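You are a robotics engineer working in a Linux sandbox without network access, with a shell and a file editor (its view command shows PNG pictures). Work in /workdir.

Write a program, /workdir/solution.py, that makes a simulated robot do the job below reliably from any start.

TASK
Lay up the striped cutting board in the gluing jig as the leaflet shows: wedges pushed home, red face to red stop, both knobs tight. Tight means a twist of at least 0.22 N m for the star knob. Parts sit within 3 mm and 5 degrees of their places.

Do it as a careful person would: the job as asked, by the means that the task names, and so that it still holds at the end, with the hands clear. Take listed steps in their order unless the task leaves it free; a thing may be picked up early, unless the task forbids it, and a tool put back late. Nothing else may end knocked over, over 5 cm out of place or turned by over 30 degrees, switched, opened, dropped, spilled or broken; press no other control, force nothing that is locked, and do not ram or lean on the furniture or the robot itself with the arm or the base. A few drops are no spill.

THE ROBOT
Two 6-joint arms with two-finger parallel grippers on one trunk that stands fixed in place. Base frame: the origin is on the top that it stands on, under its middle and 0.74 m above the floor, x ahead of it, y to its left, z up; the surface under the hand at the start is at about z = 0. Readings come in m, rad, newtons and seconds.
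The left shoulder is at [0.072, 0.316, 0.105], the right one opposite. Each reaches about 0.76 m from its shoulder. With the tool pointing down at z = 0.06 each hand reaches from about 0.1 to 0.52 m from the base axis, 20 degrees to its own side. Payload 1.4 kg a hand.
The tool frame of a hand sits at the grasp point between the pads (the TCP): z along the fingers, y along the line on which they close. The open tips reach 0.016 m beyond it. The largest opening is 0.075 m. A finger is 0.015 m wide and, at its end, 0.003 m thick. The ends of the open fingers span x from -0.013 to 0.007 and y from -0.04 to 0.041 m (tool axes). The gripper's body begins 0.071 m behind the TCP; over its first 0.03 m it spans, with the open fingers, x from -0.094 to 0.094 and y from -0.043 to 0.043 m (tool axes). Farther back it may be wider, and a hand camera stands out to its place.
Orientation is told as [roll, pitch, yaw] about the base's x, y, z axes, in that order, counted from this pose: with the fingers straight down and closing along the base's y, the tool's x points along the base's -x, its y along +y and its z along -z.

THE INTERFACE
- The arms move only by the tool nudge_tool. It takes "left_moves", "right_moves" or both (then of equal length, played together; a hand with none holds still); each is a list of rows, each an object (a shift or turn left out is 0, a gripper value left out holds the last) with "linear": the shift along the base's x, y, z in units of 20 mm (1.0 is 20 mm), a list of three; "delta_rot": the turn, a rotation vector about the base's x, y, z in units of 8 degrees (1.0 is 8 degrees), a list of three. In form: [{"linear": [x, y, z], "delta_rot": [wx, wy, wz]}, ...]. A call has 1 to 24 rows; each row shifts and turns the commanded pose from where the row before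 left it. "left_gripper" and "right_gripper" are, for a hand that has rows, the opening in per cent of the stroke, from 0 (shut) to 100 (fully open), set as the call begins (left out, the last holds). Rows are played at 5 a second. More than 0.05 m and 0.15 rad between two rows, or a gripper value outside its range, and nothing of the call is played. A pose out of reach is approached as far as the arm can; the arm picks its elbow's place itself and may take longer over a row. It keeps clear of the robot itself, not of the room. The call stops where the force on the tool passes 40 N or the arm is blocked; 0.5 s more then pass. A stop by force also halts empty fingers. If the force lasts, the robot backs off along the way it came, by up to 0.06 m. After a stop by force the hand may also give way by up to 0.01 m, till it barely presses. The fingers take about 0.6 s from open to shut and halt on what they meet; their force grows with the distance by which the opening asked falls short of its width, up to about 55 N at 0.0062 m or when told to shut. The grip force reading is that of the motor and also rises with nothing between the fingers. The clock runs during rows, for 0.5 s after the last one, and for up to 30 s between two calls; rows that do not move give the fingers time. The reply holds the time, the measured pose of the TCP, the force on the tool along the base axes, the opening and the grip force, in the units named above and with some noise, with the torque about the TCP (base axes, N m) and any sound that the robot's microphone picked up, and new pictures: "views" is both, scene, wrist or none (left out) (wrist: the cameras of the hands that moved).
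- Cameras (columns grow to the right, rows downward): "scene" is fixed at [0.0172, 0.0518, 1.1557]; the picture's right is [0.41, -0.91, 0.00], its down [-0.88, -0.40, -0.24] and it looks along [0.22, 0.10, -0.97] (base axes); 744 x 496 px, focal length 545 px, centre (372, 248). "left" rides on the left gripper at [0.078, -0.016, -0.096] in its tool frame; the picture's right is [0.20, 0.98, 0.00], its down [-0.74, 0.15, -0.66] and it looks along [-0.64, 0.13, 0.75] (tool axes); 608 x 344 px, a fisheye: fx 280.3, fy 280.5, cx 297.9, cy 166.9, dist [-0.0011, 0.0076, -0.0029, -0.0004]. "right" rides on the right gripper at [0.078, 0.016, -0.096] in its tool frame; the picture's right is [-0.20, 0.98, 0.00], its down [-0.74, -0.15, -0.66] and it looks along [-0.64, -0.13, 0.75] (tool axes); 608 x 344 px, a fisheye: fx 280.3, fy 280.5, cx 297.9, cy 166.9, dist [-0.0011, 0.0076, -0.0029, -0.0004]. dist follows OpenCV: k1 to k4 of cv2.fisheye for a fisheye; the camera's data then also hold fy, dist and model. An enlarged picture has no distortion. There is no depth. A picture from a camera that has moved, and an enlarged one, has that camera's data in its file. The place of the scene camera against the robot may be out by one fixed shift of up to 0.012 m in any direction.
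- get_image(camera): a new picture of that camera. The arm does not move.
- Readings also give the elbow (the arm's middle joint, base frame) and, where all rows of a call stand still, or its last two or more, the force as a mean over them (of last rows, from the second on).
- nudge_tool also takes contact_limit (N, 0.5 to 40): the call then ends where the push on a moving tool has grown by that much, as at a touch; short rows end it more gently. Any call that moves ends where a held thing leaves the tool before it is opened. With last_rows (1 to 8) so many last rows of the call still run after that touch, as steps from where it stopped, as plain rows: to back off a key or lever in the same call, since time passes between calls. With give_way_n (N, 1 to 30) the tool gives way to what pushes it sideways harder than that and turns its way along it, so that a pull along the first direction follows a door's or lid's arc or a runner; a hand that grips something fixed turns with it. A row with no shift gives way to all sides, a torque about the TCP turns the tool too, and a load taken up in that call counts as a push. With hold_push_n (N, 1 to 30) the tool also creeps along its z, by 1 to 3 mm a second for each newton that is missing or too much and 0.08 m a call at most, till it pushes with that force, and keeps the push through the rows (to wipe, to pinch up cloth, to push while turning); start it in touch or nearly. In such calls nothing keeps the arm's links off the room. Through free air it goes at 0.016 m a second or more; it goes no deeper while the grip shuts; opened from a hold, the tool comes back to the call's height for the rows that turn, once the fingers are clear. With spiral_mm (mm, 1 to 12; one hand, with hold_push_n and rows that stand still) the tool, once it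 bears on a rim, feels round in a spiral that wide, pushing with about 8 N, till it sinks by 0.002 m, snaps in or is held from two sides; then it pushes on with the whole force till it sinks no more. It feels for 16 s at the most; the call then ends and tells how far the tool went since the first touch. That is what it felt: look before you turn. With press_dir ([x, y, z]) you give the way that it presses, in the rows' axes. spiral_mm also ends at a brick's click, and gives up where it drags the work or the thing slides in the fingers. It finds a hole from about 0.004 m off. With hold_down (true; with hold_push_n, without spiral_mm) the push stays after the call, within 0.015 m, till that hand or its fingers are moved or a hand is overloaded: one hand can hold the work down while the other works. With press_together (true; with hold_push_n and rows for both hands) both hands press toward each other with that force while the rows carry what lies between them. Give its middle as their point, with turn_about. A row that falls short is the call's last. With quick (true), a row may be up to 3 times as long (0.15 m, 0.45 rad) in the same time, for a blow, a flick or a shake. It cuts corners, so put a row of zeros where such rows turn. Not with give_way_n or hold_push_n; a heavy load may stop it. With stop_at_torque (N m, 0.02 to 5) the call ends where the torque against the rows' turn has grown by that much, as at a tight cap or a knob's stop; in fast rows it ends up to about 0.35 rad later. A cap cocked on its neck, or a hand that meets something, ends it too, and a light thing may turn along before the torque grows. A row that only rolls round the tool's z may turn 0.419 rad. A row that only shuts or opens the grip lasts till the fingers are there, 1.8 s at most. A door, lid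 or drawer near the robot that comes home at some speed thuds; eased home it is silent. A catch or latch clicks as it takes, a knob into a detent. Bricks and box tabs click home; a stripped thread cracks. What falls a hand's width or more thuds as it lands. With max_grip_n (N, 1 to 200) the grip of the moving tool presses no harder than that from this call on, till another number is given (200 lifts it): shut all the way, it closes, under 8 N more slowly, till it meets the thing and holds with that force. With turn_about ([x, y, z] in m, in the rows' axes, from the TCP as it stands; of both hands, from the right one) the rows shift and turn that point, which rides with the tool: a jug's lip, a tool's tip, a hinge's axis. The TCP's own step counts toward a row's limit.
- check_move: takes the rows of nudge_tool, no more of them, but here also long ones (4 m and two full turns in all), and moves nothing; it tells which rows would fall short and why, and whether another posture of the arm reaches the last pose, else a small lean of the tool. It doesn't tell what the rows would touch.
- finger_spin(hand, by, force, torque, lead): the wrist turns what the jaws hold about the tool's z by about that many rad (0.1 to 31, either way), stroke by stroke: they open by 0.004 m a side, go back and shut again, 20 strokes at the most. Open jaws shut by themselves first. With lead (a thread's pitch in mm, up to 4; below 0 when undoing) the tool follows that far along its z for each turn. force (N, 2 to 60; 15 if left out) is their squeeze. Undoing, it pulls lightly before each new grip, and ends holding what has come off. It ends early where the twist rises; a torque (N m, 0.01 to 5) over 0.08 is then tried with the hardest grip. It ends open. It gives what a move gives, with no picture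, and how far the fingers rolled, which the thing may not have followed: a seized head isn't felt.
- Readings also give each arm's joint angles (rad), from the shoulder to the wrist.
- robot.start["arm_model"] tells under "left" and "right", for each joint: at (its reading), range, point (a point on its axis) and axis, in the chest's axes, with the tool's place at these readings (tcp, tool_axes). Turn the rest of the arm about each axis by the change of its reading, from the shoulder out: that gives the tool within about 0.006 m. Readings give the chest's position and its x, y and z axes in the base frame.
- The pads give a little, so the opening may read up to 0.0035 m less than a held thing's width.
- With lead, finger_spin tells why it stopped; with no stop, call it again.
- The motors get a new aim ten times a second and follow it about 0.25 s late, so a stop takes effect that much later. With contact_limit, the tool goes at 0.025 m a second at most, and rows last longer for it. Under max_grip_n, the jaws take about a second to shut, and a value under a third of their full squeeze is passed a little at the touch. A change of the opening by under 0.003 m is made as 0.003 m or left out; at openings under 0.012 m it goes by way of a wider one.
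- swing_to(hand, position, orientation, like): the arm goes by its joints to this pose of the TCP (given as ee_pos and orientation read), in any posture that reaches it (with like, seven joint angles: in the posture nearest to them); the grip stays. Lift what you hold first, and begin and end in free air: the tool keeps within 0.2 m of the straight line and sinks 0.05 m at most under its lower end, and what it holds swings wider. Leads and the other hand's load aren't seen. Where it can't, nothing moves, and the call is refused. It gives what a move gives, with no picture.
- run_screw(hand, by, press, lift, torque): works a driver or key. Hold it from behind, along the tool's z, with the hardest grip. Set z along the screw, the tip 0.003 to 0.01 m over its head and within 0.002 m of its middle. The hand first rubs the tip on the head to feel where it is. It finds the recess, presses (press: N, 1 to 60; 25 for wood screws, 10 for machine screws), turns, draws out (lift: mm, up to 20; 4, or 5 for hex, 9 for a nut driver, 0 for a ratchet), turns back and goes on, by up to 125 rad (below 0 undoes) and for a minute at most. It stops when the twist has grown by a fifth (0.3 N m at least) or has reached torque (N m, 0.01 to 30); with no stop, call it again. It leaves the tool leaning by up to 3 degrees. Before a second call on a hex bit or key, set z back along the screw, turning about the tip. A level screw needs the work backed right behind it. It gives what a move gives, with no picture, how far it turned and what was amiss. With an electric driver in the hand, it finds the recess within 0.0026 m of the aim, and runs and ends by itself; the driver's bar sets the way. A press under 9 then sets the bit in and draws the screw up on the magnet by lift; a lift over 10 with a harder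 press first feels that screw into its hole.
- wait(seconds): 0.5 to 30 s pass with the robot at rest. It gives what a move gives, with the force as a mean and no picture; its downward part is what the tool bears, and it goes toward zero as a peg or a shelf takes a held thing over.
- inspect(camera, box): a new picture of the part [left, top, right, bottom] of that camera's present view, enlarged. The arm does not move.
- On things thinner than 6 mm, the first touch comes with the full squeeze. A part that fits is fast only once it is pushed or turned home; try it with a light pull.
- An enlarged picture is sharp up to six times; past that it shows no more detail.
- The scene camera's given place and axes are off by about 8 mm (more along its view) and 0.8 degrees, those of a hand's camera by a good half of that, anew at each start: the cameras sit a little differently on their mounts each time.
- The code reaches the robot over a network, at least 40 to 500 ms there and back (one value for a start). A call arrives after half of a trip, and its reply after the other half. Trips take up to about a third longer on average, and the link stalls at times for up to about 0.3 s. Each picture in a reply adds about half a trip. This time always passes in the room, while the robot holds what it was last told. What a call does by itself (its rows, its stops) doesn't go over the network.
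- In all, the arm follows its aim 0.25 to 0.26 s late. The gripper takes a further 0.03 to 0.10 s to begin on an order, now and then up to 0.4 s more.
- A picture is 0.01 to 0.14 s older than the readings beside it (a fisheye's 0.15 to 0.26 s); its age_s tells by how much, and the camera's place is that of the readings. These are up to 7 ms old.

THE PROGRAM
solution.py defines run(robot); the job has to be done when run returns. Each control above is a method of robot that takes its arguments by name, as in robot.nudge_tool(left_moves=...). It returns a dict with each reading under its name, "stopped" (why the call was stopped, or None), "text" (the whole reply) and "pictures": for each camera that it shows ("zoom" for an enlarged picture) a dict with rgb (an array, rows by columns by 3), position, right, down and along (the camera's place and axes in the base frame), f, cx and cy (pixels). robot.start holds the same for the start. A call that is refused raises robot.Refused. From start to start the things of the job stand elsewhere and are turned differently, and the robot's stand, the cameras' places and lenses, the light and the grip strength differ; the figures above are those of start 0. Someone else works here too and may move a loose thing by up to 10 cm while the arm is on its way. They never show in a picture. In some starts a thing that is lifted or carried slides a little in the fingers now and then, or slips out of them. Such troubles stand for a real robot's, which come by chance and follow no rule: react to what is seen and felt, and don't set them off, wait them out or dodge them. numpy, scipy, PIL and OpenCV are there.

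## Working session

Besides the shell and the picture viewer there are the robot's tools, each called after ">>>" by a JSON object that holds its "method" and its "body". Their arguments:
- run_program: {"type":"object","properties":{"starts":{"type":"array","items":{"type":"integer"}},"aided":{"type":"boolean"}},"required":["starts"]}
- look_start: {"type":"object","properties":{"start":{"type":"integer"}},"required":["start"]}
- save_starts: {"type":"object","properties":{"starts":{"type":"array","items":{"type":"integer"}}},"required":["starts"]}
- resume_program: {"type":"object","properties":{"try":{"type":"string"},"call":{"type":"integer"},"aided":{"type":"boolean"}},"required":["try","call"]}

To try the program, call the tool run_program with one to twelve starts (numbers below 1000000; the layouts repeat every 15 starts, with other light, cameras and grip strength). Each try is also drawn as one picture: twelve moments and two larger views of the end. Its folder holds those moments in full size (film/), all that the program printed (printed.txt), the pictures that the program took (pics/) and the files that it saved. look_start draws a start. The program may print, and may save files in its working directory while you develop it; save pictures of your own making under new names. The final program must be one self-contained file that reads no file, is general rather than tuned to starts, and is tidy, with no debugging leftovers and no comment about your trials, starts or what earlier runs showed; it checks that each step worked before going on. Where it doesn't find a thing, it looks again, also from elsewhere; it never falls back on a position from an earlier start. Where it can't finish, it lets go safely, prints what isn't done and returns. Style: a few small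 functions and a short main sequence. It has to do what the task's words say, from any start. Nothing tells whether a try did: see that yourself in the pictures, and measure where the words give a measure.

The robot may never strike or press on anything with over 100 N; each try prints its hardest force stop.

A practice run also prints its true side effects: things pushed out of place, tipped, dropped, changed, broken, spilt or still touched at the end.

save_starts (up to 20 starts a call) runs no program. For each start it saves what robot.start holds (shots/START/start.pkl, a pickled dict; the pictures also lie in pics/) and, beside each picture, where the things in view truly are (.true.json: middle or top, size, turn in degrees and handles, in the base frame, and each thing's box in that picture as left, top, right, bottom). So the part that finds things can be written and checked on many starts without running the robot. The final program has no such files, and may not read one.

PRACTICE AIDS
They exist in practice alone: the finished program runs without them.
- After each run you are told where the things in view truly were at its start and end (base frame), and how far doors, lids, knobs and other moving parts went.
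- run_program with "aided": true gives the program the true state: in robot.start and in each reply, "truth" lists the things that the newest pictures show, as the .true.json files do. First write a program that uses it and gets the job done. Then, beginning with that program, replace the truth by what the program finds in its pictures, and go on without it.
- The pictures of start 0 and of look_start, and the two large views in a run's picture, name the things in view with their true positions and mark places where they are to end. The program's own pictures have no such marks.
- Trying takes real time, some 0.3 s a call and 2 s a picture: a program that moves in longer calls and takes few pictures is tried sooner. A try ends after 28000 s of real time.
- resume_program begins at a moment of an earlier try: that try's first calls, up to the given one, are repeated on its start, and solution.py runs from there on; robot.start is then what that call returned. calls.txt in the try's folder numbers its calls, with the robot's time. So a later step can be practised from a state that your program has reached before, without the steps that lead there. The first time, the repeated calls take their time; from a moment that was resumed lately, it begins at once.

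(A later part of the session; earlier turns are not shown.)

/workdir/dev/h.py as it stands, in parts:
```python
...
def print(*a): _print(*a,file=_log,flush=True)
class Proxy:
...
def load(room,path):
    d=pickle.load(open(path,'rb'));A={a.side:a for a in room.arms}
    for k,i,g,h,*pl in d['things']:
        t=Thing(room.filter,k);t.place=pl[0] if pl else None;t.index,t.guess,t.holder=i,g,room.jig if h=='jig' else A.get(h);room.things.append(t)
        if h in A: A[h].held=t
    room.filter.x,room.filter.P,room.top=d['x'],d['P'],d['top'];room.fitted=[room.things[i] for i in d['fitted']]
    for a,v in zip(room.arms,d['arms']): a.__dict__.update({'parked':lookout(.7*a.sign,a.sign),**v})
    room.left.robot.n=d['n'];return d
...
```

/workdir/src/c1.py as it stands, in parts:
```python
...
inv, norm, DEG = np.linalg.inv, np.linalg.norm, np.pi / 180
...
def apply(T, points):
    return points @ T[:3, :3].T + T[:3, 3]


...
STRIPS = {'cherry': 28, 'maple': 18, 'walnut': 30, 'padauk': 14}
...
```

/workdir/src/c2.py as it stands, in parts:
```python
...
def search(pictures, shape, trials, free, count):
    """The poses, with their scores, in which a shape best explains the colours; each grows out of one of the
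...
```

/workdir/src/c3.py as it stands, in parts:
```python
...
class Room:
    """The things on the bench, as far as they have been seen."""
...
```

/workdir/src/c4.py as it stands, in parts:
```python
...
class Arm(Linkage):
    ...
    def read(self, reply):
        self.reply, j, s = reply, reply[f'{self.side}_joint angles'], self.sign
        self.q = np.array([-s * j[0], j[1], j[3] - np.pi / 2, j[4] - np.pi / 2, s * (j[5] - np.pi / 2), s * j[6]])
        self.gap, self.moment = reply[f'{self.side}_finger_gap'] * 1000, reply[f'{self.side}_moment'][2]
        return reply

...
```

```bash
cd /workdir && cat dev/x4.py dev/h.py dev/mk.sh; cat dev/mock2.py dev/mockx.py dev/mall.sh; ls dev | tr '\n' ' '
```

```text
# full job; on some starts a long part is first laid on its side
PLAN={105:[],108:[],109:[],112:[],113:[3,8],114:[4,8],116:[4,5]}
_hover=hover;DROPS=set()
def hover(arm,P,height):
    k=len(arm.room.fitted)
    if k in DROPS:
        DROPS.discard(k);part=arm.held;m=pose(z=part.shape.middle[2]);print('FORCED TOPPLE',part.kind)
        part.put(part.local@m@pose(rx=np.pi/2)@inv(m),np.zeros(6),arm)
        global check_hold,resting_pose
        ch,rp=check_hold,resting_pose
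        def no(*a): raise Trouble('x')
        def rest(arm,seat,righted):
            T=pose(0,0,0,*(45 if part.kind in('maple','padauk') else 30)*DEG*unit(np.cross(seat[:3,2],(0,0,-1))));T[2,3]=-apply(T,part.shape.corners)[:,2].min()+3
            if part.kind=='caul': T=pose(0,0,0,*24*DEG*unit(np.cross(seat[:3,2],(0,0,-1))));T[2,3]=-apply(T,part.shape.corners)[:,2].min()+3
            return T@seat@part.local
        check_hold,resting_pose=no,rest
        try: put_down(arm)
        finally: check_hold,resting_pose=ch,rp
        raise Trouble('forced topple')
    _hover(arm,P,height)
_hunt=Room.hunt
def hunt(s,P,part,*a):
    r=_hunt(s,P,part,*a);print('SAMPLE',part.kind,s.things.index(part),*[p.n for p in P]);print('HUNT %.2f'%r,part.middle,part.T[2,:3],truth_of(s.left,part));return r
Room.hunt=hunt
def experiment(room):
    if not room.fitted:
        key=lambda s:np.r_[s['left_joint angles'],s['right_joint angles']]
        n=min(PLAN,key=lambda n:norm(key(pickle.load(open(f'/workdir/shots/{n}/start.pkl','rb')))-key(room.left.robot.start)));DROPS.update(PLAN[n]);print('DROPS',n,DROPS)
    for kind,place,method in steps()[len(room.fitted):]:
        print('=== fit',kind);fit(room,kind,place,method);dump(room,'c%d'%len(room.fitted))
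    for arm in room.arms: arm.park()


# ================= dev harness
import pickle,time,traceback,os,sys
np.set_printoptions(precision=2,suppress=True,linewidth=170)
_log=open('log.txt','w');_print=print
def print(*a): _print(*a,file=_log,flush=True)
class Proxy:
    def __init__(s,robot): s.r=robot;s.n=0;s.start=robot.start;s.Refused=robot.Refused;s.truth={};s.last=robot.start
    def __getattr__(s,name):
        def f(**k):
            try: r=getattr(s.r,name)(**k);s.n+=1
            except s.Refused as e: print('REFUSED',name,str(e)[:150]);raise
            if 'time' in r: s.last=r
            sd=k.get('hand') or k.get('camera') or ('left' if 'left_moves' in k else 'right')
            o={a:(len(b) if a.endswith('moves') else round(b,2) if isinstance(b,float) else b) for a,b in k.items() if a not in('position','orientation','like') and b!=200}
            print('  #%d'%s.n,r.get('time'),name[:5],o,r.get(sd+'_ee_pos'),'F',r.get(sd+'_contact_force'),'gap',r.get(sd+'_finger_gap'),r['stopped'] or '',*[v for a,v in r.items() if 'sound' in a])
            if r['stopped'] or name not in('nudge_tool','get_image','swing_to') or set(k)-{sd+'_moves',sd+'_gripper','views','max_grip_n'} and name=='nudge_tool': print('     TEXT',[l for l in r['text'].split('\n') if not l.startswith(('left','right','chest','time'))])
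            if r.get('truth'): s.truth=r['truth']
            return r
        return f
def draw(pic,scale=1):
    im=(pic.rgb*(.8+.2*pic.clear[...,None])).clip(0,255).astype(np.uint8)
    for t,view in pic.seen:
        try: P=pic.outline(t.shape,view,[])[0]
        except Exception: continue
        for u in pic.project(apply(view,P)): cv2.circle(im,(int(round(u[0])),int(round(u[1]))),0,(0,255,0),1)
    cv2.imwrite('o%03d.png'%pic.n,im[...,::-1])
_look=Arm.look
def look(s):
    p=_look(s);p.n=s.robot.n;p.seen=[]
    if s.robot.r is not None and hasattr(s.robot,'last'):
        d=dict(s.robot.last['pictures'][s.side]);d['rgb']=cv2.imencode('.png',d['rgb'])[1];dump(s.room,'s%03d'%p.n,dict(pic=d,side=s.side,truth=s.robot.last.get('truth')))
    return p
Arm.look=look
_measure=Picture.measure
def measure(s,thing,others=(),least=.55):
    e=s.view(thing);r=_measure(s,thing,others,least)
    if r is not None: print('    measure#%d'%s.n,thing.kind,r,'share %.2f'%s.share,'moved',twist(inv(e)@s.view(thing))*[1,1,1,57.3,57.3,57.3])
    if r is not None: s.seen=[x for x in s.seen if x[0] is not thing]+[(thing,s.view(thing))];draw(s)
    return r
Picture.measure=measure
Room.note=lambda s,tag,pic,thing,score,T,*a:print('    ',tag,'#%d'%pic.n,thing.kind,'%.2f'%score,apply(T,thing.shape.middle),'%.0f tilt %.0f'%(np.arctan2(T[1,0],T[0,0])/DEG,np.arccos(T[2,2].clip(-1,1))/DEG),*['%.2f'%x for x in a])
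def traced(f,after=None):
    def g(*a,**k):
        t=time.process_time();print('>',f.__name__,*[x.kind if isinstance(x,Thing) else x.side if isinstance(x,Arm) else '' for x in a]);r=f(*a,**k)
        print('<',f.__name__,'cpu %.1f'%(time.process_time()-t),after(a,r) if after else '');return r
    return g
for _n in 'survey pick put_down free_spot hover release inspect push_strip find let_go'.split():
    if _n in globals(): globals()[_n]=traced(globals()[_n])
approach=traced(approach,lambda a,r:('cost %.1f'%r.cost,r.arm.side,twist(r.hold.reach@DOWN)*[1,1,1,57.3,57.3,57.3],r.gap))
_mis=misplacement
def misplacement(pic,part,place,spread):
    r=_mis(pic,part,place,spread);print('    OFF',part.kind,r*[1,1,1,57.3,57.3,57.3],truth_of(pic.arm,part));return r
def truth_of(arm,part):
    c=[t for t in arm.robot.truth if part.kind in t['name']];t=min(c,key=lambda t:norm(np.array(t['centre'])*1000-part.middle)) if c else None
    return t and ('true',t['centre'],t['yaw'],t['tilt'])
check_hold=traced(check_hold,lambda a,r:twist(inv(a[0].held.local)@DOWN)*[1,1,1,57.3,57.3,57.3])
_move=Arm.move
def move(s,*P,**k):
    _move(s,*P,**k)
    if P: print('    miss',(s.tool()-P[-1])[:3,3],twist(s.tool()@inv(P[-1]))[3:]/DEG,'dq',(s.q-s.goal)/DEG)
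Arm.move=move
_settle=Arm.settle
def settle(s,T,*a,**k):
    n=s.robot.n;_settle(s,T,*a,**k);at=k.get('at',a[2] if len(a)>2 else pose());print('    settled',s.robot.n-n,twist(inv(T@at)@s.tool()@at)*[1,1,1,57.3,57.3,57.3])
Arm.settle=settle
_command=Arm.command;CMD=[]
def command(s,aims,step,**k):
    q=s.q;_command(s,aims,step,**k);CMD.append((s.robot.n,s.side,q,np.array(aims),s.q,s.lag(s.q,np.zeros(6)),s.held and s.held.kind))
Arm.command=command
def dump(room,name,more={}):
    th=lambda t:(t.kind,t.index,t.guess,t.holder and getattr(t.holder,'side','jig'),t.place)
    d=dict(x=room.filter.x,P=room.filter.P,things=[th(t) for t in room.things],fitted=[room.things.index(t) for t in room.fitted],top=getattr(room,'top',None),n=room.left.robot.n,
        arms=[{k:getattr(a,k) for k in('q','gap','aim','goal','slack_at','parked')} for a in room.arms])
    pickle.dump({**d,**more},open(name+'.pkl','wb'))
    if not more: print('=== checkpoint',name,'call',d['n'])
def load(room,path):
    d=pickle.load(open(path,'rb'));A={a.side:a for a in room.arms}
    for k,i,g,h,*pl in d['things']:
        t=Thing(room.filter,k);t.place=pl[0] if pl else None;t.index,t.guess,t.holder=i,g,room.jig if h=='jig' else A.get(h);room.things.append(t)
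        if h in A: A[h].held=t
    room.filter.x,room.filter.P,room.top=d['x'],d['P'],d['top'];room.fitted=[room.things[i] for i in d['fitted']]
    for a,v in zip(room.arms,d['arms']): a.__dict__.update({'parked':lookout(.7*a.sign,a.sign),**v})
    room.left.robot.n=d['n'];return d
def report(room):
    for t in room.things: print('  thing',t.kind,t.T[:3,3],twist(t.T)[3:]/DEG,'in jig',twist(inv(room.jig.T)@t.T)*[1,1,1,57.3,57.3,57.3])
def run(robot):
    robot=Proxy(robot);room=Room(robot);t0=time.process_time()
    try:
        if RESUME: load(room,RESUME)
        else: survey(room);report(room);dump(room,'c0')
        if 'experiment' in globals(): experiment(room)
        else:
          for kind,place,method in steps()[len(room.fitted):UPTO]:
            print('=== fit',kind);fit(room,kind,place,method);dump(room,'c%d'%len(room.fitted))
          room.left.park()
    except Exception as e:
        print(traceback.format_exc());_print('FAIL',repr(e)[:200]);dump(room,'cx')
    pickle.dump(CMD,open('cmd.pkl','wb'));report(room);_print('fitted',len(room.fitted),'calls',robot.n,'cpu %.0f'%(time.process_time()-t0))
#!/bin/bash
# usage: mk.sh UPTO [RESUME_PKL] [experiment.py]   |  mk.sh final
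cd /workdir
if [ "$1" = final ]; then cat src/c[1-9].py > solution.py; exit; fi
{ cat src/c[1-9].py dev/h.py; echo "UPTO=$1"; if [ -n "$2" ]; then echo "RESUME='/workdir/$2'"; else echo "RESUME=None"; fi; [ -n "$3" ] && cat $3; } > solution.py
python3 -m py_compile solution.py && echo ok
# planner test on dropped parts: mock2.py kind n
import sys
KIND,N=sys.argv[1],int(sys.argv[2]);sys.argv=sys.argv[:1]
exec(open('dev/mock.py').read())
def topple(part):
    T=part.T.copy();c=part.shape.middle.copy()
    if part.kind=='knob': c[2]=15.2
    if part.kind=='wedge': c=np.array([1.9,0,33.8])
    P=part.shape.corners-c;R=T[:3,:3];h=lambda R:-(P@R[2]).min()
    for step in (.02,.004):
      while True:
        C=[pose(0,0,0,step*np.cos(a),step*np.sin(a))[:3,:3]@R for a in np.r_[np.arange(0,6.28,.1),np.arctan2(R[1,0],R[0,0])+np.array([0,np.pi])]];B=min(C,key=h)
        if h(B)>h(R)-1e-6: break
        R=B
    m=apply(T,c);T[:3,:3]=R;T[:3,3]=(m[0],m[1],h(R))-R@c;part.put(T,np.zeros(6))
tilt=lambda p:'[%d]'%(np.arccos(max(U[2,2] for U in likenesses(p.kind,p.T)).clip(-1,1))/DEG)
def find(room,part): OUT.append(tilt(part));topple(part);OUT.append(tilt(part))
Room.seek=lambda *a,**k:True
rs=np.random.default_rng(1)
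for i in range(N):
    n=i%15;room=Room(Robot(n));t0=time.time();OUT.clear();ROWS[0]=0
    for k,T in things(n)[::-1]:
        t=Thing(room.filter,k);t.put(T,np.zeros(6));room.things.append(t)
    room.top=ConvexHull(np.concatenate([apply(t.T,t.shape.corners)[:,:2] for t in room.things]+[[a.base[:2,3] for a in room.arms]])).equations
    S=steps();k=max(i for i,s in enumerate(S) if s[0]==KIND)
    for kind,place,_ in S[:k]:
        p=room.loose(kind)[0];p.put(place,np.zeros(6),room.jig);room.fitted.append(p)
    part=room.loose(KIND)[0];part.place=S[k][1]
    while True:
        R=Rotation.random(random_state=rs).as_rotvec();part.put(pose(rs.uniform(150,450),rs.uniform(-200,500),50,*R),np.zeros(6));topple(part)
        if upright(part) is None and part.middle[2]<40 and clearance([(part.shape,part.T)],[(t.shape,t.T) for t in room.things+room.fixtures() if t is not part]+[(LIMBS[0],a.base) for a in room.arms])>8: break
    OUT.append(str(part.middle.round())+tilt(part)+str(part.T[2,:3].round(1)))
    try:
        for a in room.arms: a.q=a.aim=a.goal=lookout(.3,a.sign);a.park()
        fetch(room,part);OUT.append('OK')
    except Trouble as e: OUT.append('FAIL %s @%s'%(e,[f.name+':%d'%f.lineno for f in traceback.extract_tb(e.__traceback__)][2:]))
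    _print(n,'%.0fs'%(time.time()-t0),*OUT,flush=True)
Arm.moment=property(lambda s:.6,lambda s,v:None)
def misplacement(pic,part,place,spread):
    part.put(place,spread,pic.arm.room.jig);return np.array([0,0,-.5,0,0,0])
print=lambda *a:OUT.append(str(a[1])) if a[0]=='way' else OUT.append(a[0]) if a[0].startswith('Try') else None
_tighten=tighten
def tighten(room,*a): _tighten(room,*a);room.left.want=0
_fs=free_spot
def free_spot(arm,*a):
    global sorted
    import builtins
    sorted=lambda o,**k:(OUT.append('{%d}'%len(o)) if isinstance(o,list) and o and len(o[0])==3 else 0,builtins.sorted(o,**k))[1]
    try: return _fs(arm,*a)
    finally: sorted=builtins.sorted
_route=Arm.route
def route(s,goal):
    try: return _route(s,goal)
    except Trouble:
        load=[(s.held.shape,s.held.local)] if s.held else []
        O=[(t.kind,[(t.shape,t.T)]) for t in s.room.things+s.room.fixtures() if t is not s.held]+[('other',s.other.body(s.other.q)),('bench',[(BENCH,pose())]),('self',[])]
        _print('ROUTE',s.goal,goal,s.tool(s.goal)[:3,3],s.tool(goal)[:3,3],s.other.q)
        for f in np.linspace(0,1,11):
            q=s.goal+f*(goal-s.goal);_print('   ',round(f,1),[(k,round(l)) for k,o in O for l in [s.leeway(q,o,load=load)] if l<18])
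        raise
Arm.route=route
#!/bin/bash
cd /workdir; export OMP_NUM_THREADS=1; python3 dev/mock.py 0$1 1$1 2$1 3$1 4$1 5$1 6$1 7$1 > dev/o1 2>&1 & python3 dev/mock.py 8$1 9$1 10$1 11$1 12$1 13$1 14$1 > dev/o2 2>&1; wait; cat dev/o1 dev/o2
bundle.py campose.pkl campose.py campose2.py camtruth.py camtruth0.pkl camtruth1.pkl col.pkl colstats.py e1.py e2.py e3.py e4.py e5.py errmodel.py errmodel2.py exp_base.py fingfit.py fingfit2.py fr.py h.py hall.sh hs.py ht.py j1.py jigfit.py kin.py lag.py lay.py leaf.py lg.sh m1.png m2.png m3.png mall.sh mk.sh mock.py mock2.py mockx.py mon.txt mont.py notes0.pkl notes12.pkl notes14.pkl notes8.pkl notes9.pkl o1 o2 off.py old scale.py scale2.py sn.py st.py st2.py stiff.py sum.sh sv.py t1.py t10.py t11.py t12.py t2.py t3.py t4.py t5.py t6.py t7.py t8.py t9.py truth.py vis0.py vt.py wb.py x1.py x2.py x3.py x4.py 
```

```bash
cd /workdir && cat dev/mock.py; cat dev/lg.sh dev/sum.sh dev/off.py; ls runs | tail -12; du -sh runs
```

```text
# planner test without physics or vision: mock.py start[:seed] ...
import glob,sys,time,pickle,traceback
exec(''.join(open(f).read() for f in sorted(glob.glob('src/c[1-9].py'))))
exec('def things'+open('dev/vt.py').read().split('def things')[1].split('def survey_log')[0]);sys.path.insert(0,'dev');import truth as TR
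np.set_printoptions(precision=2,suppress=True,linewidth=190)
_print=print;print=lambda *a:None
class Pic:
    def __init__(s,arm): s.arm=arm
    def measure(s,*a,**k): return True
class Robot:
    def __init__(s,n): s.start=pickle.load(open(f'shots/{n%15}/start.pkl','rb'))
ROWS=[0]
def nudge(s,rows,**o): s.q=s.aim;ROWS[0]+=len(rows);return {'stopped':None}
def grip(s,gap,f=0): s.gap=gap if gap>0 or not s.want else s.want
Arm.nudge=nudge;Arm.grip=grip;Arm.look=lambda s:Pic(s);Arm.lag=lambda s,q,w:w*1e-9;Arm.want=0;Arm.relax=lambda s:None
Room.refresh=lambda *a,**k:None;Room.seek=lambda *a,**k:True
_approach=approach;OUT=[]
def approach(*a):
    r=_approach(*a);r[1].want=r.hold.width;t=twist(r.hold.reach@DOWN);OUT.append('%s%s%.0f'%(a[1].kind[:2],r[1].side[0].upper(),r[0])+('(%d,%d,%d)'%(t[0],t[4]/DEG,t[3]/DEG) if r[0]>4 else ''));return r
_release=release
def release(arm,*a): _release(arm,*a);arm.want=0
exec(open('dev/mockx.py').read())
for arg in sys.argv[1:]:
    n,seed=(list(map(int,arg.split(':')))+[None])[:2]
    room=Room(Robot(n));t0=time.time();OUT.clear();ROWS[0]=0
    for k,T in things(n)[::-1]:
        t=Thing(room.filter,k);t.put(T,np.zeros(6));room.things.append(t)
    if not room.all('leaflet'): t=Thing(room.filter,'leaflet');t.put(room.jig.T@pose(175),np.zeros(6));room.things.append(t)
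    room.top=ConvexHull(np.concatenate([apply(t.T,t.shape.corners)[:,:2] for t in room.things]+[[a.base[:2,3] for a in room.arms]])).equations
    try:
        for a in room.arms: a.q=a.aim=a.goal=lookout(.3,a.sign);a.park()
        for kind,place,method in steps(): fit(room,kind,place,method)
    except Trouble as e: OUT.append('FAIL %s @%s'%(e,[f.name+':%d'%f.lineno for f in traceback.extract_tb(e.__traceback__)][2:]))
    _print(arg,'%.0fs rows %d'%(time.time()-t0,ROWS[0]),*OUT,flush=True)
#!/bin/bash
# lg.sh run from-pattern to-pattern [all]
sed -n "/$2/,/$3/p" /workdir/runs/$1/log.txt | sed "s/left_moves/L/;s/right_moves/R/;s/nudge //;s/_gripper//;s/  */ /g;s/np.int64//;s/array//" | cut -c1-${W:-125} | if [ -z "$4" ]; then grep -v "^ #.*gap [0-9.]* *$" | grep -v "^> \(release\|push\|check_hold\|pick\|insp\|hover\|free\|appr\)\|^< \(release\|push\|pick\|insp\|hover\|free\|put\)\|TEXT \[\]\|^ miss\|^ thing"; else cat; fi
#!/bin/bash
# sum.sh RUN... : key events
for r in "$@"; do echo "## $r $(tail -1 /workdir/runs/$r/printed.txt | cut -c1-100)"; grep -E "^=== fit|OFF|Trying|proud|knob at|^way|Error|^Trouble|REFUSED|TEXT \['|^< approach" /workdir/runs/$r/log.txt | sed 's/  */ /g;s/< approach cpu//;s/array//' | cut -c1-${W:-140}; done
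# offline access to a saved look: room,pic=state('016_start0',246)
import glob,os,pickle,json,sys
os.makedirs('/tmp/off',exist_ok=True);os.chdir('/tmp/off')
exec(''.join(open(f).read() for f in sorted(glob.glob('/workdir/src/c[1-9].py')))+open('/workdir/dev/h.py').read())
print=_print
class Dummy:
    start=pickle.load(open('/workdir/shots/0/start.pkl','rb'));Refused=Exception
def state(run,n):
    room=Room(Proxy(Dummy));d=load(room,f'/workdir/runs/{run}/s{n:03d}.pkl');arm=room.arms[d['side']=='right']
    p=Picture(arm,{**d['pic'],'rgb':cv2.imdecode(d['pic']['rgb'],1)});p.mask_hand(hand(arm.gap,arm.sign)[:2]);p.n=n;p.seen=[]
    return room,p
035_start48
035_start49
035_start52
035_start53
035_start56
036_start105
036_start108
036_start109
036_start112
036_start113
036_start114
036_start116
6.4G	runs
```

```bash
cd /workdir && dev/sum.sh 036_start108 | cut -c1-200 | head -80
```

```text
## 036_start108 fitted 11 calls 1475 cpu 692
=== fit cherry
 1.0 ('cost 0.3', 'left', ([22., 0., 27., 0., 0., 0.]), np.int64(56))
 OFF cherry [ 0.67 0.98 0. -0.03 0.06 -0.33] ('true', [0.412, 0.229, 0.033], 90.0, 0)
 OFF cherry [ 0.02 0.15 0.73 0.14 -0.22 -0.05] ('true', [0.421, 0.229, 0.033], 90.0, 0)
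=== fit maple
 2.2 ('cost 6.2', 'left', ([20.26, -1.88, 26.67, 10.97, -9.97, -0.96]), np.int64(36))
 OFF maple [-0.4 -0.98 -1.07 0.55 -0.53 -0.18] ('true', [0.386, 0.231, 0.033], -90.0, 0)
 OFF maple [ 0.48 0.01 -0.96 0.41 0.53 0.09] ('true', [0.398, 0.231, 0.033], -90.0, 0)
=== fit walnut
 0.9 ('cost 0.3', 'left', ([22., 0., 27., 0., 0., 0.]), np.int64(58))
 OFF walnut [ 0.26 -0.4 -0.83 0.28 -0.22 -0.44] ('true', [0.363, 0.23, 0.033], 90.0, 0)
 OFF walnut [ 0.46 -0.27 -0.73 -0.09 0.22 -0.04] ('true', [0.374, 0.231, 0.033], 90.0, 0)
=== fit padauk
 0.9 ('cost 0.0', 'left', ([22., 0., 27., 0., 0., 0.]), np.int64(42))
 OFF padauk [ 0.44 1.11 0.41 0.42 0.16 -0.19] ('true', [0.343, 0.229, 0.033], 90.0, 0)
 OFF padauk [-0.38 -0.22 0.12 -0.83 -0.04 0.2 ] ('true', [0.352, 0.23, 0.033], 90.0, 0)
=== fit maple
 3.5 ('cost 18.6', 'left', ([ 22. , 5.3 , 25.48, -32. , -0. , 0. ]), np.int64(46))
 OFF maple [-8.1 3.16 -0.85 1.08 -0.36 -1.78] ('true', [0.327, 0.242, 0.038], -92.0, 3)
 OFF maple [ 0.64 -1.98 -3.81 -0.78 -1.31 -0.42] ('true', [0.336, 0.242, 0.038], -90.0, 3)
 OFF maple [ 0.91 -0.84 -2.96 0.64 -1.45 -0.24] ('true', [0.336, 0.242, 0.038], -90.0, 3)
Trying again: the maple lies 3.2 mm and 1.6 degrees off its place.
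 14.3 ('cost 29.2', 'left', ([ 32. , 5.3 , 25.48, -32. , -0. , 0. ]), np.int64(46))
Trying again: the fingers have missed the maple.
 16.1 ('cost 32.0', 'left', ([ 32. , 5.3 , 25.48, -32. , -0. , 0. ]), np.int64(46))
Trying again: the fingers have missed the maple.
 28.2 ('cost 41.1', 'left', ([ 32. , 5.3 , 25.48, -32. , -0. , 0. ]), np.int64(46))
 OFF maple [-0.54 -0.37 -0.57 0.91 -0.36 -0.69] ('true', [0.325, 0.231, 0.033], 89.0, 0)
 OFF maple [ 0.47 -0.15 -0.7 0.52 0.49 0.07] ('true', [0.336, 0.231, 0.033], 90.0, 0)
=== fit cherry
 0.6 ('cost 0.4', 'left', ([22., 0., 27., 0., 0., 0.]), np.int64(56))
 OFF cherry [-0.95 0. -0.13 0.07 0. -0.51] ('true', [0.303, 0.231, 0.033], 89.0, 0)
 OFF cherry [ 0.75 -0.03 -0.38 0.4 0.1 -0.04] ('true', [0.313, 0.231, 0.033], 90.0, 0)
=== fit wedge
 0.9 ('cost 3.0', 'left', ([ 0., 0., 60., 0., 0., 0.]), np.int64(58))
 OFF wedge [ 0.22 -0.97 0.61 0.06 -0.01 -0.01] ('true', [0.28, 0.307, 0.062], -90.0, 1)
 OFF wedge [-0.08 -1.38 -0.18 -0.43 -0.18 -0. ] ('true', [0.28, 0.307, 0.062], -90.0, 0)
=== fit wedge
 1.6 ('cost 10.0', 'left', ([ 0. , -5.3 , 58.48, 32. , -0. , -0. ]), np.int64(58))
 OFF wedge [ 0.34 -0.55 0.71 -0.21 0.1 0.03] ('true', [0.28, 0.152, 0.062], -90.0, 1)
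 OFF wedge [ 0.04 -0.51 -0.99 0.08 -0.11 -0.06] ('true', [0.28, 0.151, 0.061], -90.0, 0)
=== fit caul
 1.4 ('cost 26.5', 'right', ([ 0., 0., 23., 0., 0., 0.]), np.int64(60))
 1.1 ('cost 1.4', 'left', ([-58.74, 0. , 22.85, 0. , -10. , 0. ]), np.int64(60))
 OFF caul [-0.15 0.39 -1.05 -0.19 -0.22 0.16] ('true', [0.347, 0.23, 0.061], 90.0, 0)
=== fit knob
 0.9 ('cost 26.6', 'right', ([ 0., 0., 24., 0., 0., 0.]), np.float64(65.2))
 1.0 ('cost 2.1', 'left', ([ 1.74, 0. , 23.85, 0. , 10. , 0. ]), np.float64(65.2))
knob at 0 [ 1.48 0.07 -1.78 0. -0.01 -0.01]
knob at circ [ 0.19 0.61 -1.81 0.01 0. -0.01]
knob at 1 [ 0.87 0.24 -5.91 0.01 -0.01 -0.01]
way (0, 60, -60)
 OFF knob [ 0.24 -0.05 -0.05 -0.05 0.13 -5.07] ('true', [0.247, 0.23, 0.084], -148.0, 1)
=== fit knob
 0.8 ('cost 26.9', 'right', ([ 0., 0., 24., 0., 0., 0.]), np.float64(65.2))
 1.2 ('cost 4.0', 'left', ([ -5.3 , 0. , 22.48, 0. , -32. , 0. ]), np.float64(65.2))
knob at 0 [-0.49 0.04 -4.38 0. -0. 0. ]
way (-10, 60, -60)
 OFF knob [ 0.35 -0.15 3.65 0.06 0.24 -4.4 ] ('true', [0.449, 0.23, 0.088], -135.0, 0)
Trying again: the knob lies 3.7 mm and 0.0 degrees off its place.
Trying again: the knob is not to be seen.
Trying again: the knob is not to be seen.
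Trying again: the knob is not to be seen.
Trying again: the knob is not to be seen.
Trying again: the knob is not to be seen.
Trying again: the knob is not to be seen.
way (-10, 60, -60)
 OFF knob [ 0.26 -0.06 3.25 -0.07 0.24 -18.63] ('true', [0.449, 0.23, 0.088], 150.0, 0)
```

```bash
cd /workdir && W=170 dev/lg.sh 036_start108 "checkpoint c4" "checkpoint c5" | grep -v "measure#.* \(jig\|cherry\|walnut\|padauk\|wedge\|tub\|knob\|caul\)" | head -120
```

```text
=== checkpoint c4 call 202
=== fit maple
 measure#207 maple True share 1.00 moved [-0.46 -0.96 -0.25 -0.01 -0. -0.09]
 measure#209 maple False share 0.03 moved [ 0. -0. 0. 0. 0. 0.]
 seek #209 maple 0.82 [523.8 674.24 15. ] 122 tilt 0
 measure#209 maple True share 1.00 moved [-14.57 1.62 0.2 -0.06 0.01 1.11]
 measure#214 maple True share 1.00 moved [ 0.1 0.64 0.23 -0.1 0. 0.28]
 measure#216 maple True share 1.00 moved [-1.23 1.27 -0.31 -0.03 0.01 -0.01]
< approach cpu 3.5 ('cost 18.6', 'left', ([ 22. , 5.3 , 25.48, -32. , -0. , 0. ]), (46))
 settled 3 [ 0.97 0.77 0.8 -0.12 0.12 0.35]
 settled 2 [ 1.73 -0.21 -3.28 -0.27 0.21 0.34]
 measure#226 maple True share 0.98 moved [ 0.08 0.07 0.63 -0.21 0.2 0.19]
< check_hold cpu 0.1 [21.53 -0.24 25.29 0.21 -0.2 -0.18]
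 measure#231 maple True share 0.89 moved [10.94 0.06 -2.48 0.73 -2.08 0.31]
< check_hold cpu 0.1 [11.59 -0.01 27.37 -0.52 1.87 -0.49]
 settled 1 [ 1.48 -0.68 0.14 0.23 -0.25 -0.04]
 measure#240 maple True share 1.00 moved [-8.11 3.16 -0.84 1.08 -0.36 -1.79]
 OFF maple [-8.1 3.16 -0.85 1.08 -0.36 -1.78] ('true', [0.327, 0.242, 0.038], -92.0, 3)
 settled 1 [ 0.53 -1.65 0.03 0.03 -0.09 -0.23]
 measure#251 maple True share 0.72 moved [ 0.64 -1.98 -3.83 -0.78 -1.31 -0.42]
 OFF maple [ 0.64 -1.98 -3.81 -0.78 -1.31 -0.42] ('true', [0.336, 0.242, 0.038], -90.0, 3)
 settled 1 [-0.3 -0.35 1.09 0.22 0.07 -0.38]
 measure#262 maple True share 0.85 moved [ 0.92 -0.84 -2.97 0.64 -1.46 -0.24]
 OFF maple [ 0.91 -0.84 -2.96 0.64 -1.45 -0.24] ('true', [0.336, 0.242, 0.038], -90.0, 3)
Trying again: the maple lies 3.2 mm and 1.6 degrees off its place.
> let_go left
< let_go cpu 0.0 
> let_go right
< let_go cpu 0.0 
> find maple
 measure#274 maple True share 0.95 moved [ 0.63 2.79 1.05 4.45 1.2 -0.38]
 measure#277 maple True share 0.91 moved [-1.35 -0.14 -0.21 -0.23 0.06 -0.28]
 measure#280 maple True share 0.96 moved [-1.14 -0.77 1.47 -0.42 -0.01 -0.13]
 hunt #274 maple 0.66 [332.64 239.12 36.75] 91 tilt 5 0.83
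 measure#274 maple True share 0.94 moved [-1.19 0.19 0.05 -2.34 1.13 0.34]
 measure#277 maple True share 0.92 moved [1.63 0.2 0.45 0.22 0.17 0.31]
 measure#280 maple True share 0.95 moved [ 1.04 -0.86 -1.27 0.48 0.04 0.14]
 hunt #274 maple 0.64 [331.61 239.34 38.28] -89 tilt 176 0.83
 measure#274 maple True share 0.98 moved [ 0.73 -3.78 2.76 -3.91 -1.25 0.15]
 measure#277 maple True share 0.90 moved [ 0.55 0.49 0.35 0.31 0.18 -0.23]
 measure#280 maple True share 0.95 moved [ 1.17 0.36 1.71 0.38 0.1 -0.11]
 hunt #274 maple 0.67 [334.08 240.02 33.99] -90 tilt 5 0.83
 measure#274 maple True share 0.95 moved [ 0.76 2.23 -0.31 4.81 0.47 0.09]
 measure#277 maple True share 0.90 moved [-1.46 -0.03 -0.18 -0.24 0.08 -0.3 ]
 measure#280 maple True share 0.96 moved [-1.18 -0.85 1.43 -0.43 0.01 -0.13]
 hunt #274 maple 0.65 [331.85 239.12 38.23] 90 tilt 5 0.83
 measure#274 maple True share 0.98 moved [ 0.52 -1.16 -1.4 3.71 -0.59 0.29]
 measure#277 maple True share 0.90 moved [-0.87 0.06 -0.21 -0.28 0.11 0.26]
 measure#280 maple True share 0.95 moved [-1.18 0.4 -1.58 -0.43 0.06 0.13]
 hunt #274 maple 0.63 [333.27 239.36 35.68] 91 tilt 176 0.83
 measure#274 maple True share 0.94 moved [-0.53 0.69 -1.42 -2.36 1.39 0.55]
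 measure#277 maple True share 0.92 moved [1.44 0.06 0.38 0.23 0.11 0.29]
 measure#280 maple True share 0.96 moved [ 1.02 -0.74 -1.36 0.46 0.01 0.13]
 hunt #274 maple 0.65 [332.21 240.07 36.57] -89 tilt 176 0.83
 measure#274 maple True share 0.96 moved [ 0.55 -2.67 1.66 -3.58 -1.45 -0.07]
 measure#277 maple True share 0.90 moved [ 1.31 0.21 -0.23 0.23 -0.06 -0.28]
 measure#280 maple True share 0.95 moved [ 1.13 0.77 1.51 0.42 0.02 -0.12]
 hunt #274 maple 0.65 [332.76 240.25 36.12] -90 tilt 5 0.83
 measure#274 maple True share 0.97 moved [-1.73 4.01 2.47 5.36 1.86 -0.32]
 measure#277 maple True share 0.90 moved [-1.06 -0.42 -0.12 -0.26 -0. -0.25]
 measure#280 maple True share 0.92 moved [-0.44 -0.74 1.22 -0.36 -0.07 -0.1 ]
 hunt #274 maple 0.65 [333.82 241.25 35.18] 91 tilt 7 0.82
 measure#274 maple True share 0.95 moved [-1.11 0.48 -0.67 -3.92 1. 0.52]
 measure#277 maple True share 0.91 moved [1.45 0.13 0.33 0.23 0.11 0.29]
 measure#280 maple True share 0.96 moved [ 1.08 -0.74 -1.36 0.45 0.01 0.14]
 hunt #274 maple 0.65 [332.42 239.33 37.33] -89 tilt 175 0.83
 measure#274 maple True share 0.93 moved [-1.56 -0.36 0.6 -5.07 0.05 0.23]
 measure#277 maple True share 0.60 moved [ 0.05 0.58 0.08 0.21 -0.22 -0.14]
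 measure#280 maple False share 0.53 moved [ 0.1 -0.34 0.16 0.06 0.04 0.05]
 hunt #274 maple 0.57 [333.09 233.47 35.68] 91 tilt 174 0.61
 measure#274 maple True share 0.98 moved [-2.23 -3.5 0.55 -5.74 -0.74 0.17]
 measure#277 maple True share 0.90 moved [ 1.08 0.2 0.05 0.27 0.03 -0.28]
 measure#280 maple True share 0.96 moved [ 1.2 0.6 1.56 0.4 0.03 -0.12]
 hunt #274 maple 0.65 [333.06 237.37 36.89] -90 tilt 6 0.83
 measure#274 maple True share 0.89 moved [-10.98 -0.8 5.71 5.97 1.1 0.25]
 measure#277 maple False share 0.12 moved [ 0.61 -0.42 -1.8 0.28 -0.06 0.1 ]
 hunt #274 maple 0.42 [336.37 240.68 30.32] 89 tilt 62 0.00
 measure#274 maple True share 0.94 moved [-0.91 -0.09 -0.48 -2.61 1.2 0.43]
 measure#277 maple True share 0.92 moved [1.73 0.2 0.58 0.22 0.21 0.31]
 measure#280 maple True share 0.95 moved [ 1.02 -0.92 -1.25 0.48 0.04 0.14]
 hunt #274 maple 0.64 [331.38 239.8 37.92] -89 tilt 176 0.83
 measure#274 maple True share 0.81 moved [ 4.52 0.61 -0.76 15.83 -0.71 -0.1 ]
 measure#277 maple True share 0.83 moved [-3.26 1.1 1.26 -0.25 0.11 -0.45]
 measure#280 maple True share 0.75 moved [ 2.25 -1.09 -2.04 0.26 0.02 0.4 ]
 hunt #274 maple 0.44 [335.15 240.61 32.48] -89 tilt 123 0.70
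 measure#274 maple True share 0.76 moved [-7.49 1.61 -3.45 15.3 -1.26 -0.84]
 measure#277 maple False share 0.43 moved [ 0.08 -0.86 0.99 -0.2 -0.01 -0. ]
 measure#280 maple False share 0.21 moved [-0.03 -0.14 0.17 -0.03 -0. -0.01]
 hunt #274 maple 0.45 [335.17 240.75 34.02] -88 tilt 68 0.00
 measure#274 maple True share 0.94 moved [ 0.05 -2.96 0.53 -3.34 -0.87 -0.24]
 measure#277 maple True share 0.91 moved [ 1.26 1.22 0.84 0.4 -0.41 -0.11]
 measure#280 maple True share 0.93 moved [-0.5 0.63 0.83 0.34 0.11 -0.11]
 hunt #274 maple 0.66 [333.57 240.11 34.15] -89 tilt 5 0.82
 measure#274 maple True share 0.93 moved [ 5.13 -0.88 0.34 -6.45 -0.54 0.44]
 measure#277 maple True share 0.61 moved [-0.12 0.75 -0.01 0.23 -0.25 -0.13]
 measure#280 maple False share 0.51 moved [ 0.08 -0.39 0.2 0.07 0.04 0.06]
 hunt #274 maple 0.56 [333.45 226.94 34.63] 91 tilt 174 0.60
 measure#274 maple True share 0.74 moved [ -4.93 -6.18 0.41 -12.13 0.05 -0.65]
 measure#277 maple False share 0.37 moved [ 0.36 1.74 -0.62 0.28 -0.07 -0.04]
 measure#280 maple False share 0.29 moved [ 0.13 0.27 -0.09 0.04 -0.02 -0.01]
 hunt #274 maple 0.52 [330.09 240.48 42.18] 93 tilt 9 0.00
 measure#274 maple False share 0.18 moved [ 0.87 1.25 0.7 0.29 -0.17 0.07]
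 measure#277 maple False share 0.32 moved [ 0.01 0.01 0.01 0. -0. 0. ]
 measure#280 maple True share 0.60 moved [-3.67 -3.24 -5.43 -8.48 0.4 0.82]
 hunt #274 maple 0.39 [330.43 238.7 40.7 ] 89 tilt 62 0.32
 measure#274 maple True share 0.57 moved [-4.79 0.74 1.13 3.3 0.54 0.46]
 measure#277 maple False share 0.55 moved [ 0.04 0.06 -0. -0.01 0. -0.01]
 measure#280 maple False share 0.53 moved [ 0. 0.01 -0. -0. 0. -0. ]
 hunt #274 maple 0.58 [333.33 237.75 35.32] -88 tilt 172 0.00
 measure#274 maple False share 0.28 moved [-0.78 -0.21 -1.36 -0.25 -0.21 0.11]
 measure#277 maple True share 0.64 moved [ 0.03 0.01 -0.6 -1.11 0.49 0.09]
 measure#280 maple True share 0.66 moved [-2.29 0.31 2.5 -0.32 -0.37 0.04]
 hunt #274 maple 0.38 [331.88 231.95 37.07] -97 tilt 60 0.46
 measure#274 maple True share 0.84 moved [-1.48 -1.22 -1.58 -1.61 -0.28 -0.4 ]
 measure#277 maple True share 0.93 moved [ 2.9 1.29 0.57 0.19 -0.96 -0.1 ]
 measure#280 maple True share 0.96 moved [-0.03 1.02 0.19 0.48 0.05 -0.25]
 hunt #274 maple 0.63 [332.64 240.15 35.36] -88 tilt 6 0.00
 measure#274 maple True share 0.93 moved [ 6.77 -0.61 0.39 -3.47 -0.66 -0.05]
 measure#277 maple False share 0.54 moved [-0.12 -0.16 0.08 0.03 -0.01 0.02]
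 measure#280 maple False share 0.49 moved [-0.01 -0.03 0.01 0. 0. 0. ]
```

```bash
cd /workdir && cat > dev/slides.py <<'E'
import re,glob,sys
for f in sorted(glob.glob('runs/03[1-6]*/log.txt')):
    out=[];kind=None
    for l in open(f):
        if l.startswith('> approach'): kind=l.split()[-1]
        if l.startswith('< approach') and kind not in('knob','wedge'):
            m=re.search(r'array\(\[ *([-\d.]+)',l);out.append('| %s %d:'%(kind[:2],float(m.group(1))) if m else '|')
        if l.startswith('< check_hold') and kind not in('knob','wedge'):
            v=[float(x) for x in re.findall(r'-?\d+\.\d*',l.split('[')[1])];out.append('%.0f'%v[0])
        if 'Trying' in l and out and out[-1]!='!': out.append('!')
    print(f.split('/')[1],' '.join(out)[:230])
E
python3 dev/slides.py
```

```text
031_start22 | ch 23: 26 21 | ma 22: ! | ma 22: 25 25 | wa 22: 25 25 | pa 22: 23 21 | ma -78: -80 -80 | ma 22: 23 21 | ch -7: -6 -6 | ch 20: 22 19 !
031_start23 | ch 22: 24 24 | ma 22: 22 21 | wa 22: 22 23 !
031_start24 | ch 22: 20 21 | ma 22: 22 22 | wa 20: 13 16 !
031_start25 | ch 22: 23 22 | ma 20: -31 -34 | ma 22: 24 26 | wa 20: 21 21 | pa 22: 19 19 !
031_start26 | ch 22: 17 18 | ma 22: 21 21 | wa 20: 19 20 | pa 22: 21 23 | ma 16: 14 17 | ma 22: 21 19 | ch 22: 19 19 | ca -58: -59 -59 !
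031_start27 | ch 20: 19 20 | ma 22: 19 19 | wa 22: 16 15 | wa 22: 26 28 !
031_start28 | ch 22: 18 22 | ma 22: 21 21 | wa 22: 20 20 !
031_start29 | ch 22: 25 23 | ma 22: ! | ma 22: 19 19 | wa 22: 17 18 !
034_start30 | ca -57: -56 | pa 22: 19 ! | ch 22: 19 | ma 20: 11
034_start32 | ch 20: 18 | pa 22: 11 | ca 0: -1 | ma 20: 16
034_start34 | pa 22: 19 | ma 22: ! | ch 22: 21 | ca -57: -58
034_start36 | ma 22: 19 | ca -57: -60 ! | pa 33: ! | ch 22: 16
034_start39 | ch 22: 14 ! | ca -57: -59 ! | ma 22: -0 | pa 22: 20
034_start42 | ma 22: 43 ! | pa 22: 29
035_start45 | ch 22: 23 22 | ma 22: 16 16 | wa 22: 18 20 | pa 22: 22 23 | ma 20: 13 ! | ma 0: 5 -9 | ma 0: -5 -5 | ma -25: -3 -3 | ma -25: -6 -5 ! | ma -1: -38 -38 | ma 0: -6 -7 | ma 0: -6 -6 | ma 0: ! | ma -25: -8 -8 | ma -1: ! | ma -50: -50
035_start48 | ch 22: 16 13 | ma 20: 17 18 | wa 22: 19 21 | pa 22: 20 20 | ma 22: 21 22 | ch 22: 15 ! | ch 22: 19 13 ! | ca 0: -2 -2 | ca -58: -59 -59 ! -59 | ca -57: -58 -58 !
035_start49 | ch 22: 21 22 | ma 22: ! | ma 22: ! | ma 22: ! | ma 22: ! | ma 22: ! | ma 22: ! | ma 22: ! | ma 22: !
035_start52 | ch 23: 22 23 | ma 22: 27 24 | wa 22: 20 ! | wa 22: 19 20 | pa 22: 20 19 | ma -78: -77 -77 | ma 20: 18 14 | ch -7: ! | ch -30: -28 -28 | ch 20: 14 12 !
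035_start53 | ch 22: 15 14 | ma 22: 22 ! | ma 22: 24 22 | wa 22: 96 92 | wa 22: 95 97 | wa 22: 97 94 | wa 22: 29 26 | pa 22: ! | pa 22: 20 20 | ma 20: 17 17 | ch 22: 23 23 ! | ca -57: -56 ! | ca 0: ! 6 | ca -57: -60 -60 !
035_start56 | ch 22: 20 16 | ma 22: 14 15 | wa 22: 20 21 | pa 22: 18 ! | pa 0: -2 -3
036_start105 | ch 22: 18 21 | ma 22: 23 22 | wa 22: 22 21 | pa 22: 19 19 | ma 20: 10 11 | ch 22: 19 15 | ca -57: -57 -57 ! -57 | ca -57: -58 -58 !
036_start108 | ch 22: 21 22 | ma 20: 15 16 | wa 22: 23 23 | pa 22: 21 21 | ma 22: 22 12 ! | ma 32: ! | ma 32: ! | ma 32: 27 26 | ch 22: 20 21 | ca 0: -4 -3 | ca -58: -58 -58 !
036_start109 | ch 22: 19 20 | ma 22: 18 19 | wa 20: 20 17 | pa 22: 15 18 | ma -3: -7 -6 | ma 23: 20 20 | ch 22: 23 22 | ca -57: -56 -56 ! -56 | ca -57: -58 -58 !
036_start112 | ch 23: 21 22 !
036_start113 | ch 22: 21 20 | ma 22: 26 26 | wa 22: 19 19 | pa 22: 19 ! | pa 0: -1 -1 | pa 0: 1 0 | pa 0: -2 -3 | pa 0: -2 -7 ! | pa 0: 1 -0 | pa 0: -2 -2 | pa 0: -0 -0 | pa 0: -0 -1 ! | pa 0: 1 -0 | pa 0: 0 -4 | pa 0: 1 1 | pa 0: -0 -1 ! | pa
036_start114 | ch 22: 18 18 | ma 22: 21 21 | wa 20: 13 15 | pa 22: 21 21 | ma -5: 1 -2 | ma 22: 20 ! | ma 0: -2 -1 | ma 0: -1 -15 | ma 0: -12 -19 | ma 0: -18 -11 ! | ma 0: -17 -17 | ma 0: -11 -18 | ma 0: -18 -18 | ma 0: -18 -18 ! | ma 0: -21 -
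036_start116 | ch 22: 16 20 | ma 22: 18 19 | wa 20: 17 18 | pa 22: 19 19 | ma 16: 15 13 | ma 22: -3 -2 | ma 22: -2 -2 | ma 22: 23 ! | ma 0: -4 3 | ma 0: -28 -28 | ma 0: -8 -2 | ma 0: 1 2 ! | ma 0: -9 0 | ma 0: -19 -15 | ma 0: -29 -28 | ma 0: -
```

```bash
cd /workdir && cat > dev/slides2.py <<'E'
import re
exec(open('/workdir/dev/off.py').read())
for f in sorted(glob.glob('/workdir/runs/03[56]*/log.txt')):
    run=f.split('/')[-2];out=[];kind=None;n=None
    for l in open(f):
        if l.startswith('> approach'): kind=l.split()[-1]
        m=re.match(r' *measure#(\d+)',l)
        if m: n=int(m.group(1))
        if l.startswith('< approach') and kind in STRIPS:
            m=re.search(r'array\(\[ *([-\d.]+)',l);out.append('| %s'%kind[:2])
            first=True
        if l.startswith('< check_hold') and kind in STRIPS and len(out)<45:
            v=[float(x) for x in re.findall(r'-?\d+\.\d*',l.split('[')[1])]
            room=Room(Proxy(Dummy));d=load(room,f'/workdir/runs/{run}/s{n:03d}.pkl');arm=room.arms[d['side']=='right']
            c=[t for t in d['truth'] or [] if kind in t['name']]
            if not c or not arm.held: continue
            t=min(c,key=lambda t:norm(np.array(t['centre'])*1000-arm.held.middle))
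            e=apply(inv(arm.held.T),np.array(t['centre'])*1000)[0]   # true centre in believed frame (before this look)
            before=inv(arm.held.local)[0,3]
            out.append('(%+.0f %+.0f)'%(e,e-(before-v[0])))
    print(run,' '.join(out)[:260])
E
OMP_NUM_THREADS=1 python3 dev/slides2.py
```

```text
035_start45 | ch (+1 +0) (-4 -4) | ma (-1 -6) (-5 -5) | wa (-0 -3) (-4 -2) | pa (+1 -0) (-4 -3) | ma (+2 -3) | ma (+4 +8) (+10 -4) | ma (+0 -3) (-3 -2) | ma (-2 +20) (+16 +17) | ma (+0 +20) (+24 +25) | ma (-1 -36) (-34 -34) | ma (+0 -6) (-1 -2) | ma (-0 -6) (-4 -3) | ma |
035_start48 | ch (+6 +0) (-13 -16) | ma (-9 -12) (-11 -10) | wa (-9 -11) (-10 -8) | pa (+8 +6) (-8 -8) | ma (+4 +4) (-8 -7) | ch (+6 -0) | ch (-2 -4) (-9 -15)
035_start49 | ch (-1 -1) (+0 +1) | ma | ma | ma | ma | ma | ma | ma | ma
035_start52 | ch (-4 -6) (-6 -6) | ma (+2 +5) (+7 +5) | wa (-3 -5) | wa (-2 -5) (-2 -1) | pa (+5 +2) (+1 -0) | ma (+2 +1) (+2 +2) | ma (+4 +2) (+1 -4) | ch | ch (+0 +2) (+4 +4) | ch (+4 -1) (-3 -4)
035_start53 | ch (+6 -1) (+2 +1) | ma (+7 +7) | ma (+8 +8) (+7 +5) | wa (+1 +74) (+70 +66) | wa (-4 +71) (+74 +76) | wa (-0 +75) (+70 +66) | wa (-7 -1) (+8 +5) | pa | pa (+0 -3) (+1 +1) | ma (-9 -11) (+1 +1) | ch (-14 -15) (+1 +2)
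035_start56 | ch (-1 -4) (-4 -7) | ma (-3 -9) (-6 -5) | wa (-3 -6) (-6 -5) | pa (+1 -3) | pa (+1 -1) (-0 -1)
036_start105 | ch (-1 -4) (-6 -3) | ma (-3 -3) (-3 -4) | wa (-1 -1) (-1 -1) | pa (+1 -1) (-5 -5) | ma (+3 -5) (-8 -7) | ch (-2 -4) (-4 -7)
036_start108 | ch (+5 +4) (-5 -5) | ma (-5 -11) (-10 -8) | wa (-6 -7) (-6 -6) | pa (+7 +6) (-5 -5) | ma (+1 +1) (-7 -17) | ma | ma | ma (+3 -1) (-10 -11) | ch (+2 -1) (-9 -8)
036_start109 | ch (+0 -3) (-4 -3) | ma (-1 -4) (-4 -4) | wa (-0 -0) (+0 -2) | pa (-1 -8) (-9 -6) | ma (-2 -5) (-9 -7) | ma (-1 -6) (-4 -4) | ch (-1 -2) (-2 -3)
036_start112 | ch (-8 -8) (-5 -5)
036_start113 | ch (+6 +5) (+4 +3) | ma (+7 +11) (+8 +8) | wa (+1 -3) (+5 +5) | pa (-2 -4) | pa (-8 -9) (-5 -6) | pa (-6 -5) (-6 -6) | pa (-6 -8) (-14 -14) | pa (-11 -13) (-17 -22) | pa (-14 -14) (-14 -16) | pa (-14 -15) (-9 -9) | pa (-8 -8) (-11 -12) | pa (-10 -12) (-12 -1
036_start114 | ch (+1 -2) (-7 -6) | ma (+0 -1) (-6 -6) | wa (-5 -10) (-9 -7) | pa (-1 -2) (-7 -7) | ma (+5 +14) (+9 +6) | ma (+2 +0) | ma (+2 +0) (-2 -1) | ma (-0 -1) (+1 -14) | ma (+2 -10) (-11 -19) | ma (+1 -17) (-18 -12) | ma (-0 -16) (-16 -16) | ma (+1 -8) (-10 -17) | 
036_start116 | ch (+0 -4) (-6 -2) | ma (-3 -6) (-5 -4) | wa (-3 -4) (-4 -3) | pa (+2 -2) (-6 -6) | ma (+4 +4) (+2 -1) | ma (-2 -28) (-26 -25) | ma (-4 -30) (-29 -29) | ma (-3 -4) | ma (-1 -4) (-3 +4) | ma (+1 -27) (-28 -28) | ma (-1 -9) (-9 -3) | ma (+1 +1) (-0 +1) | ma (+
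```

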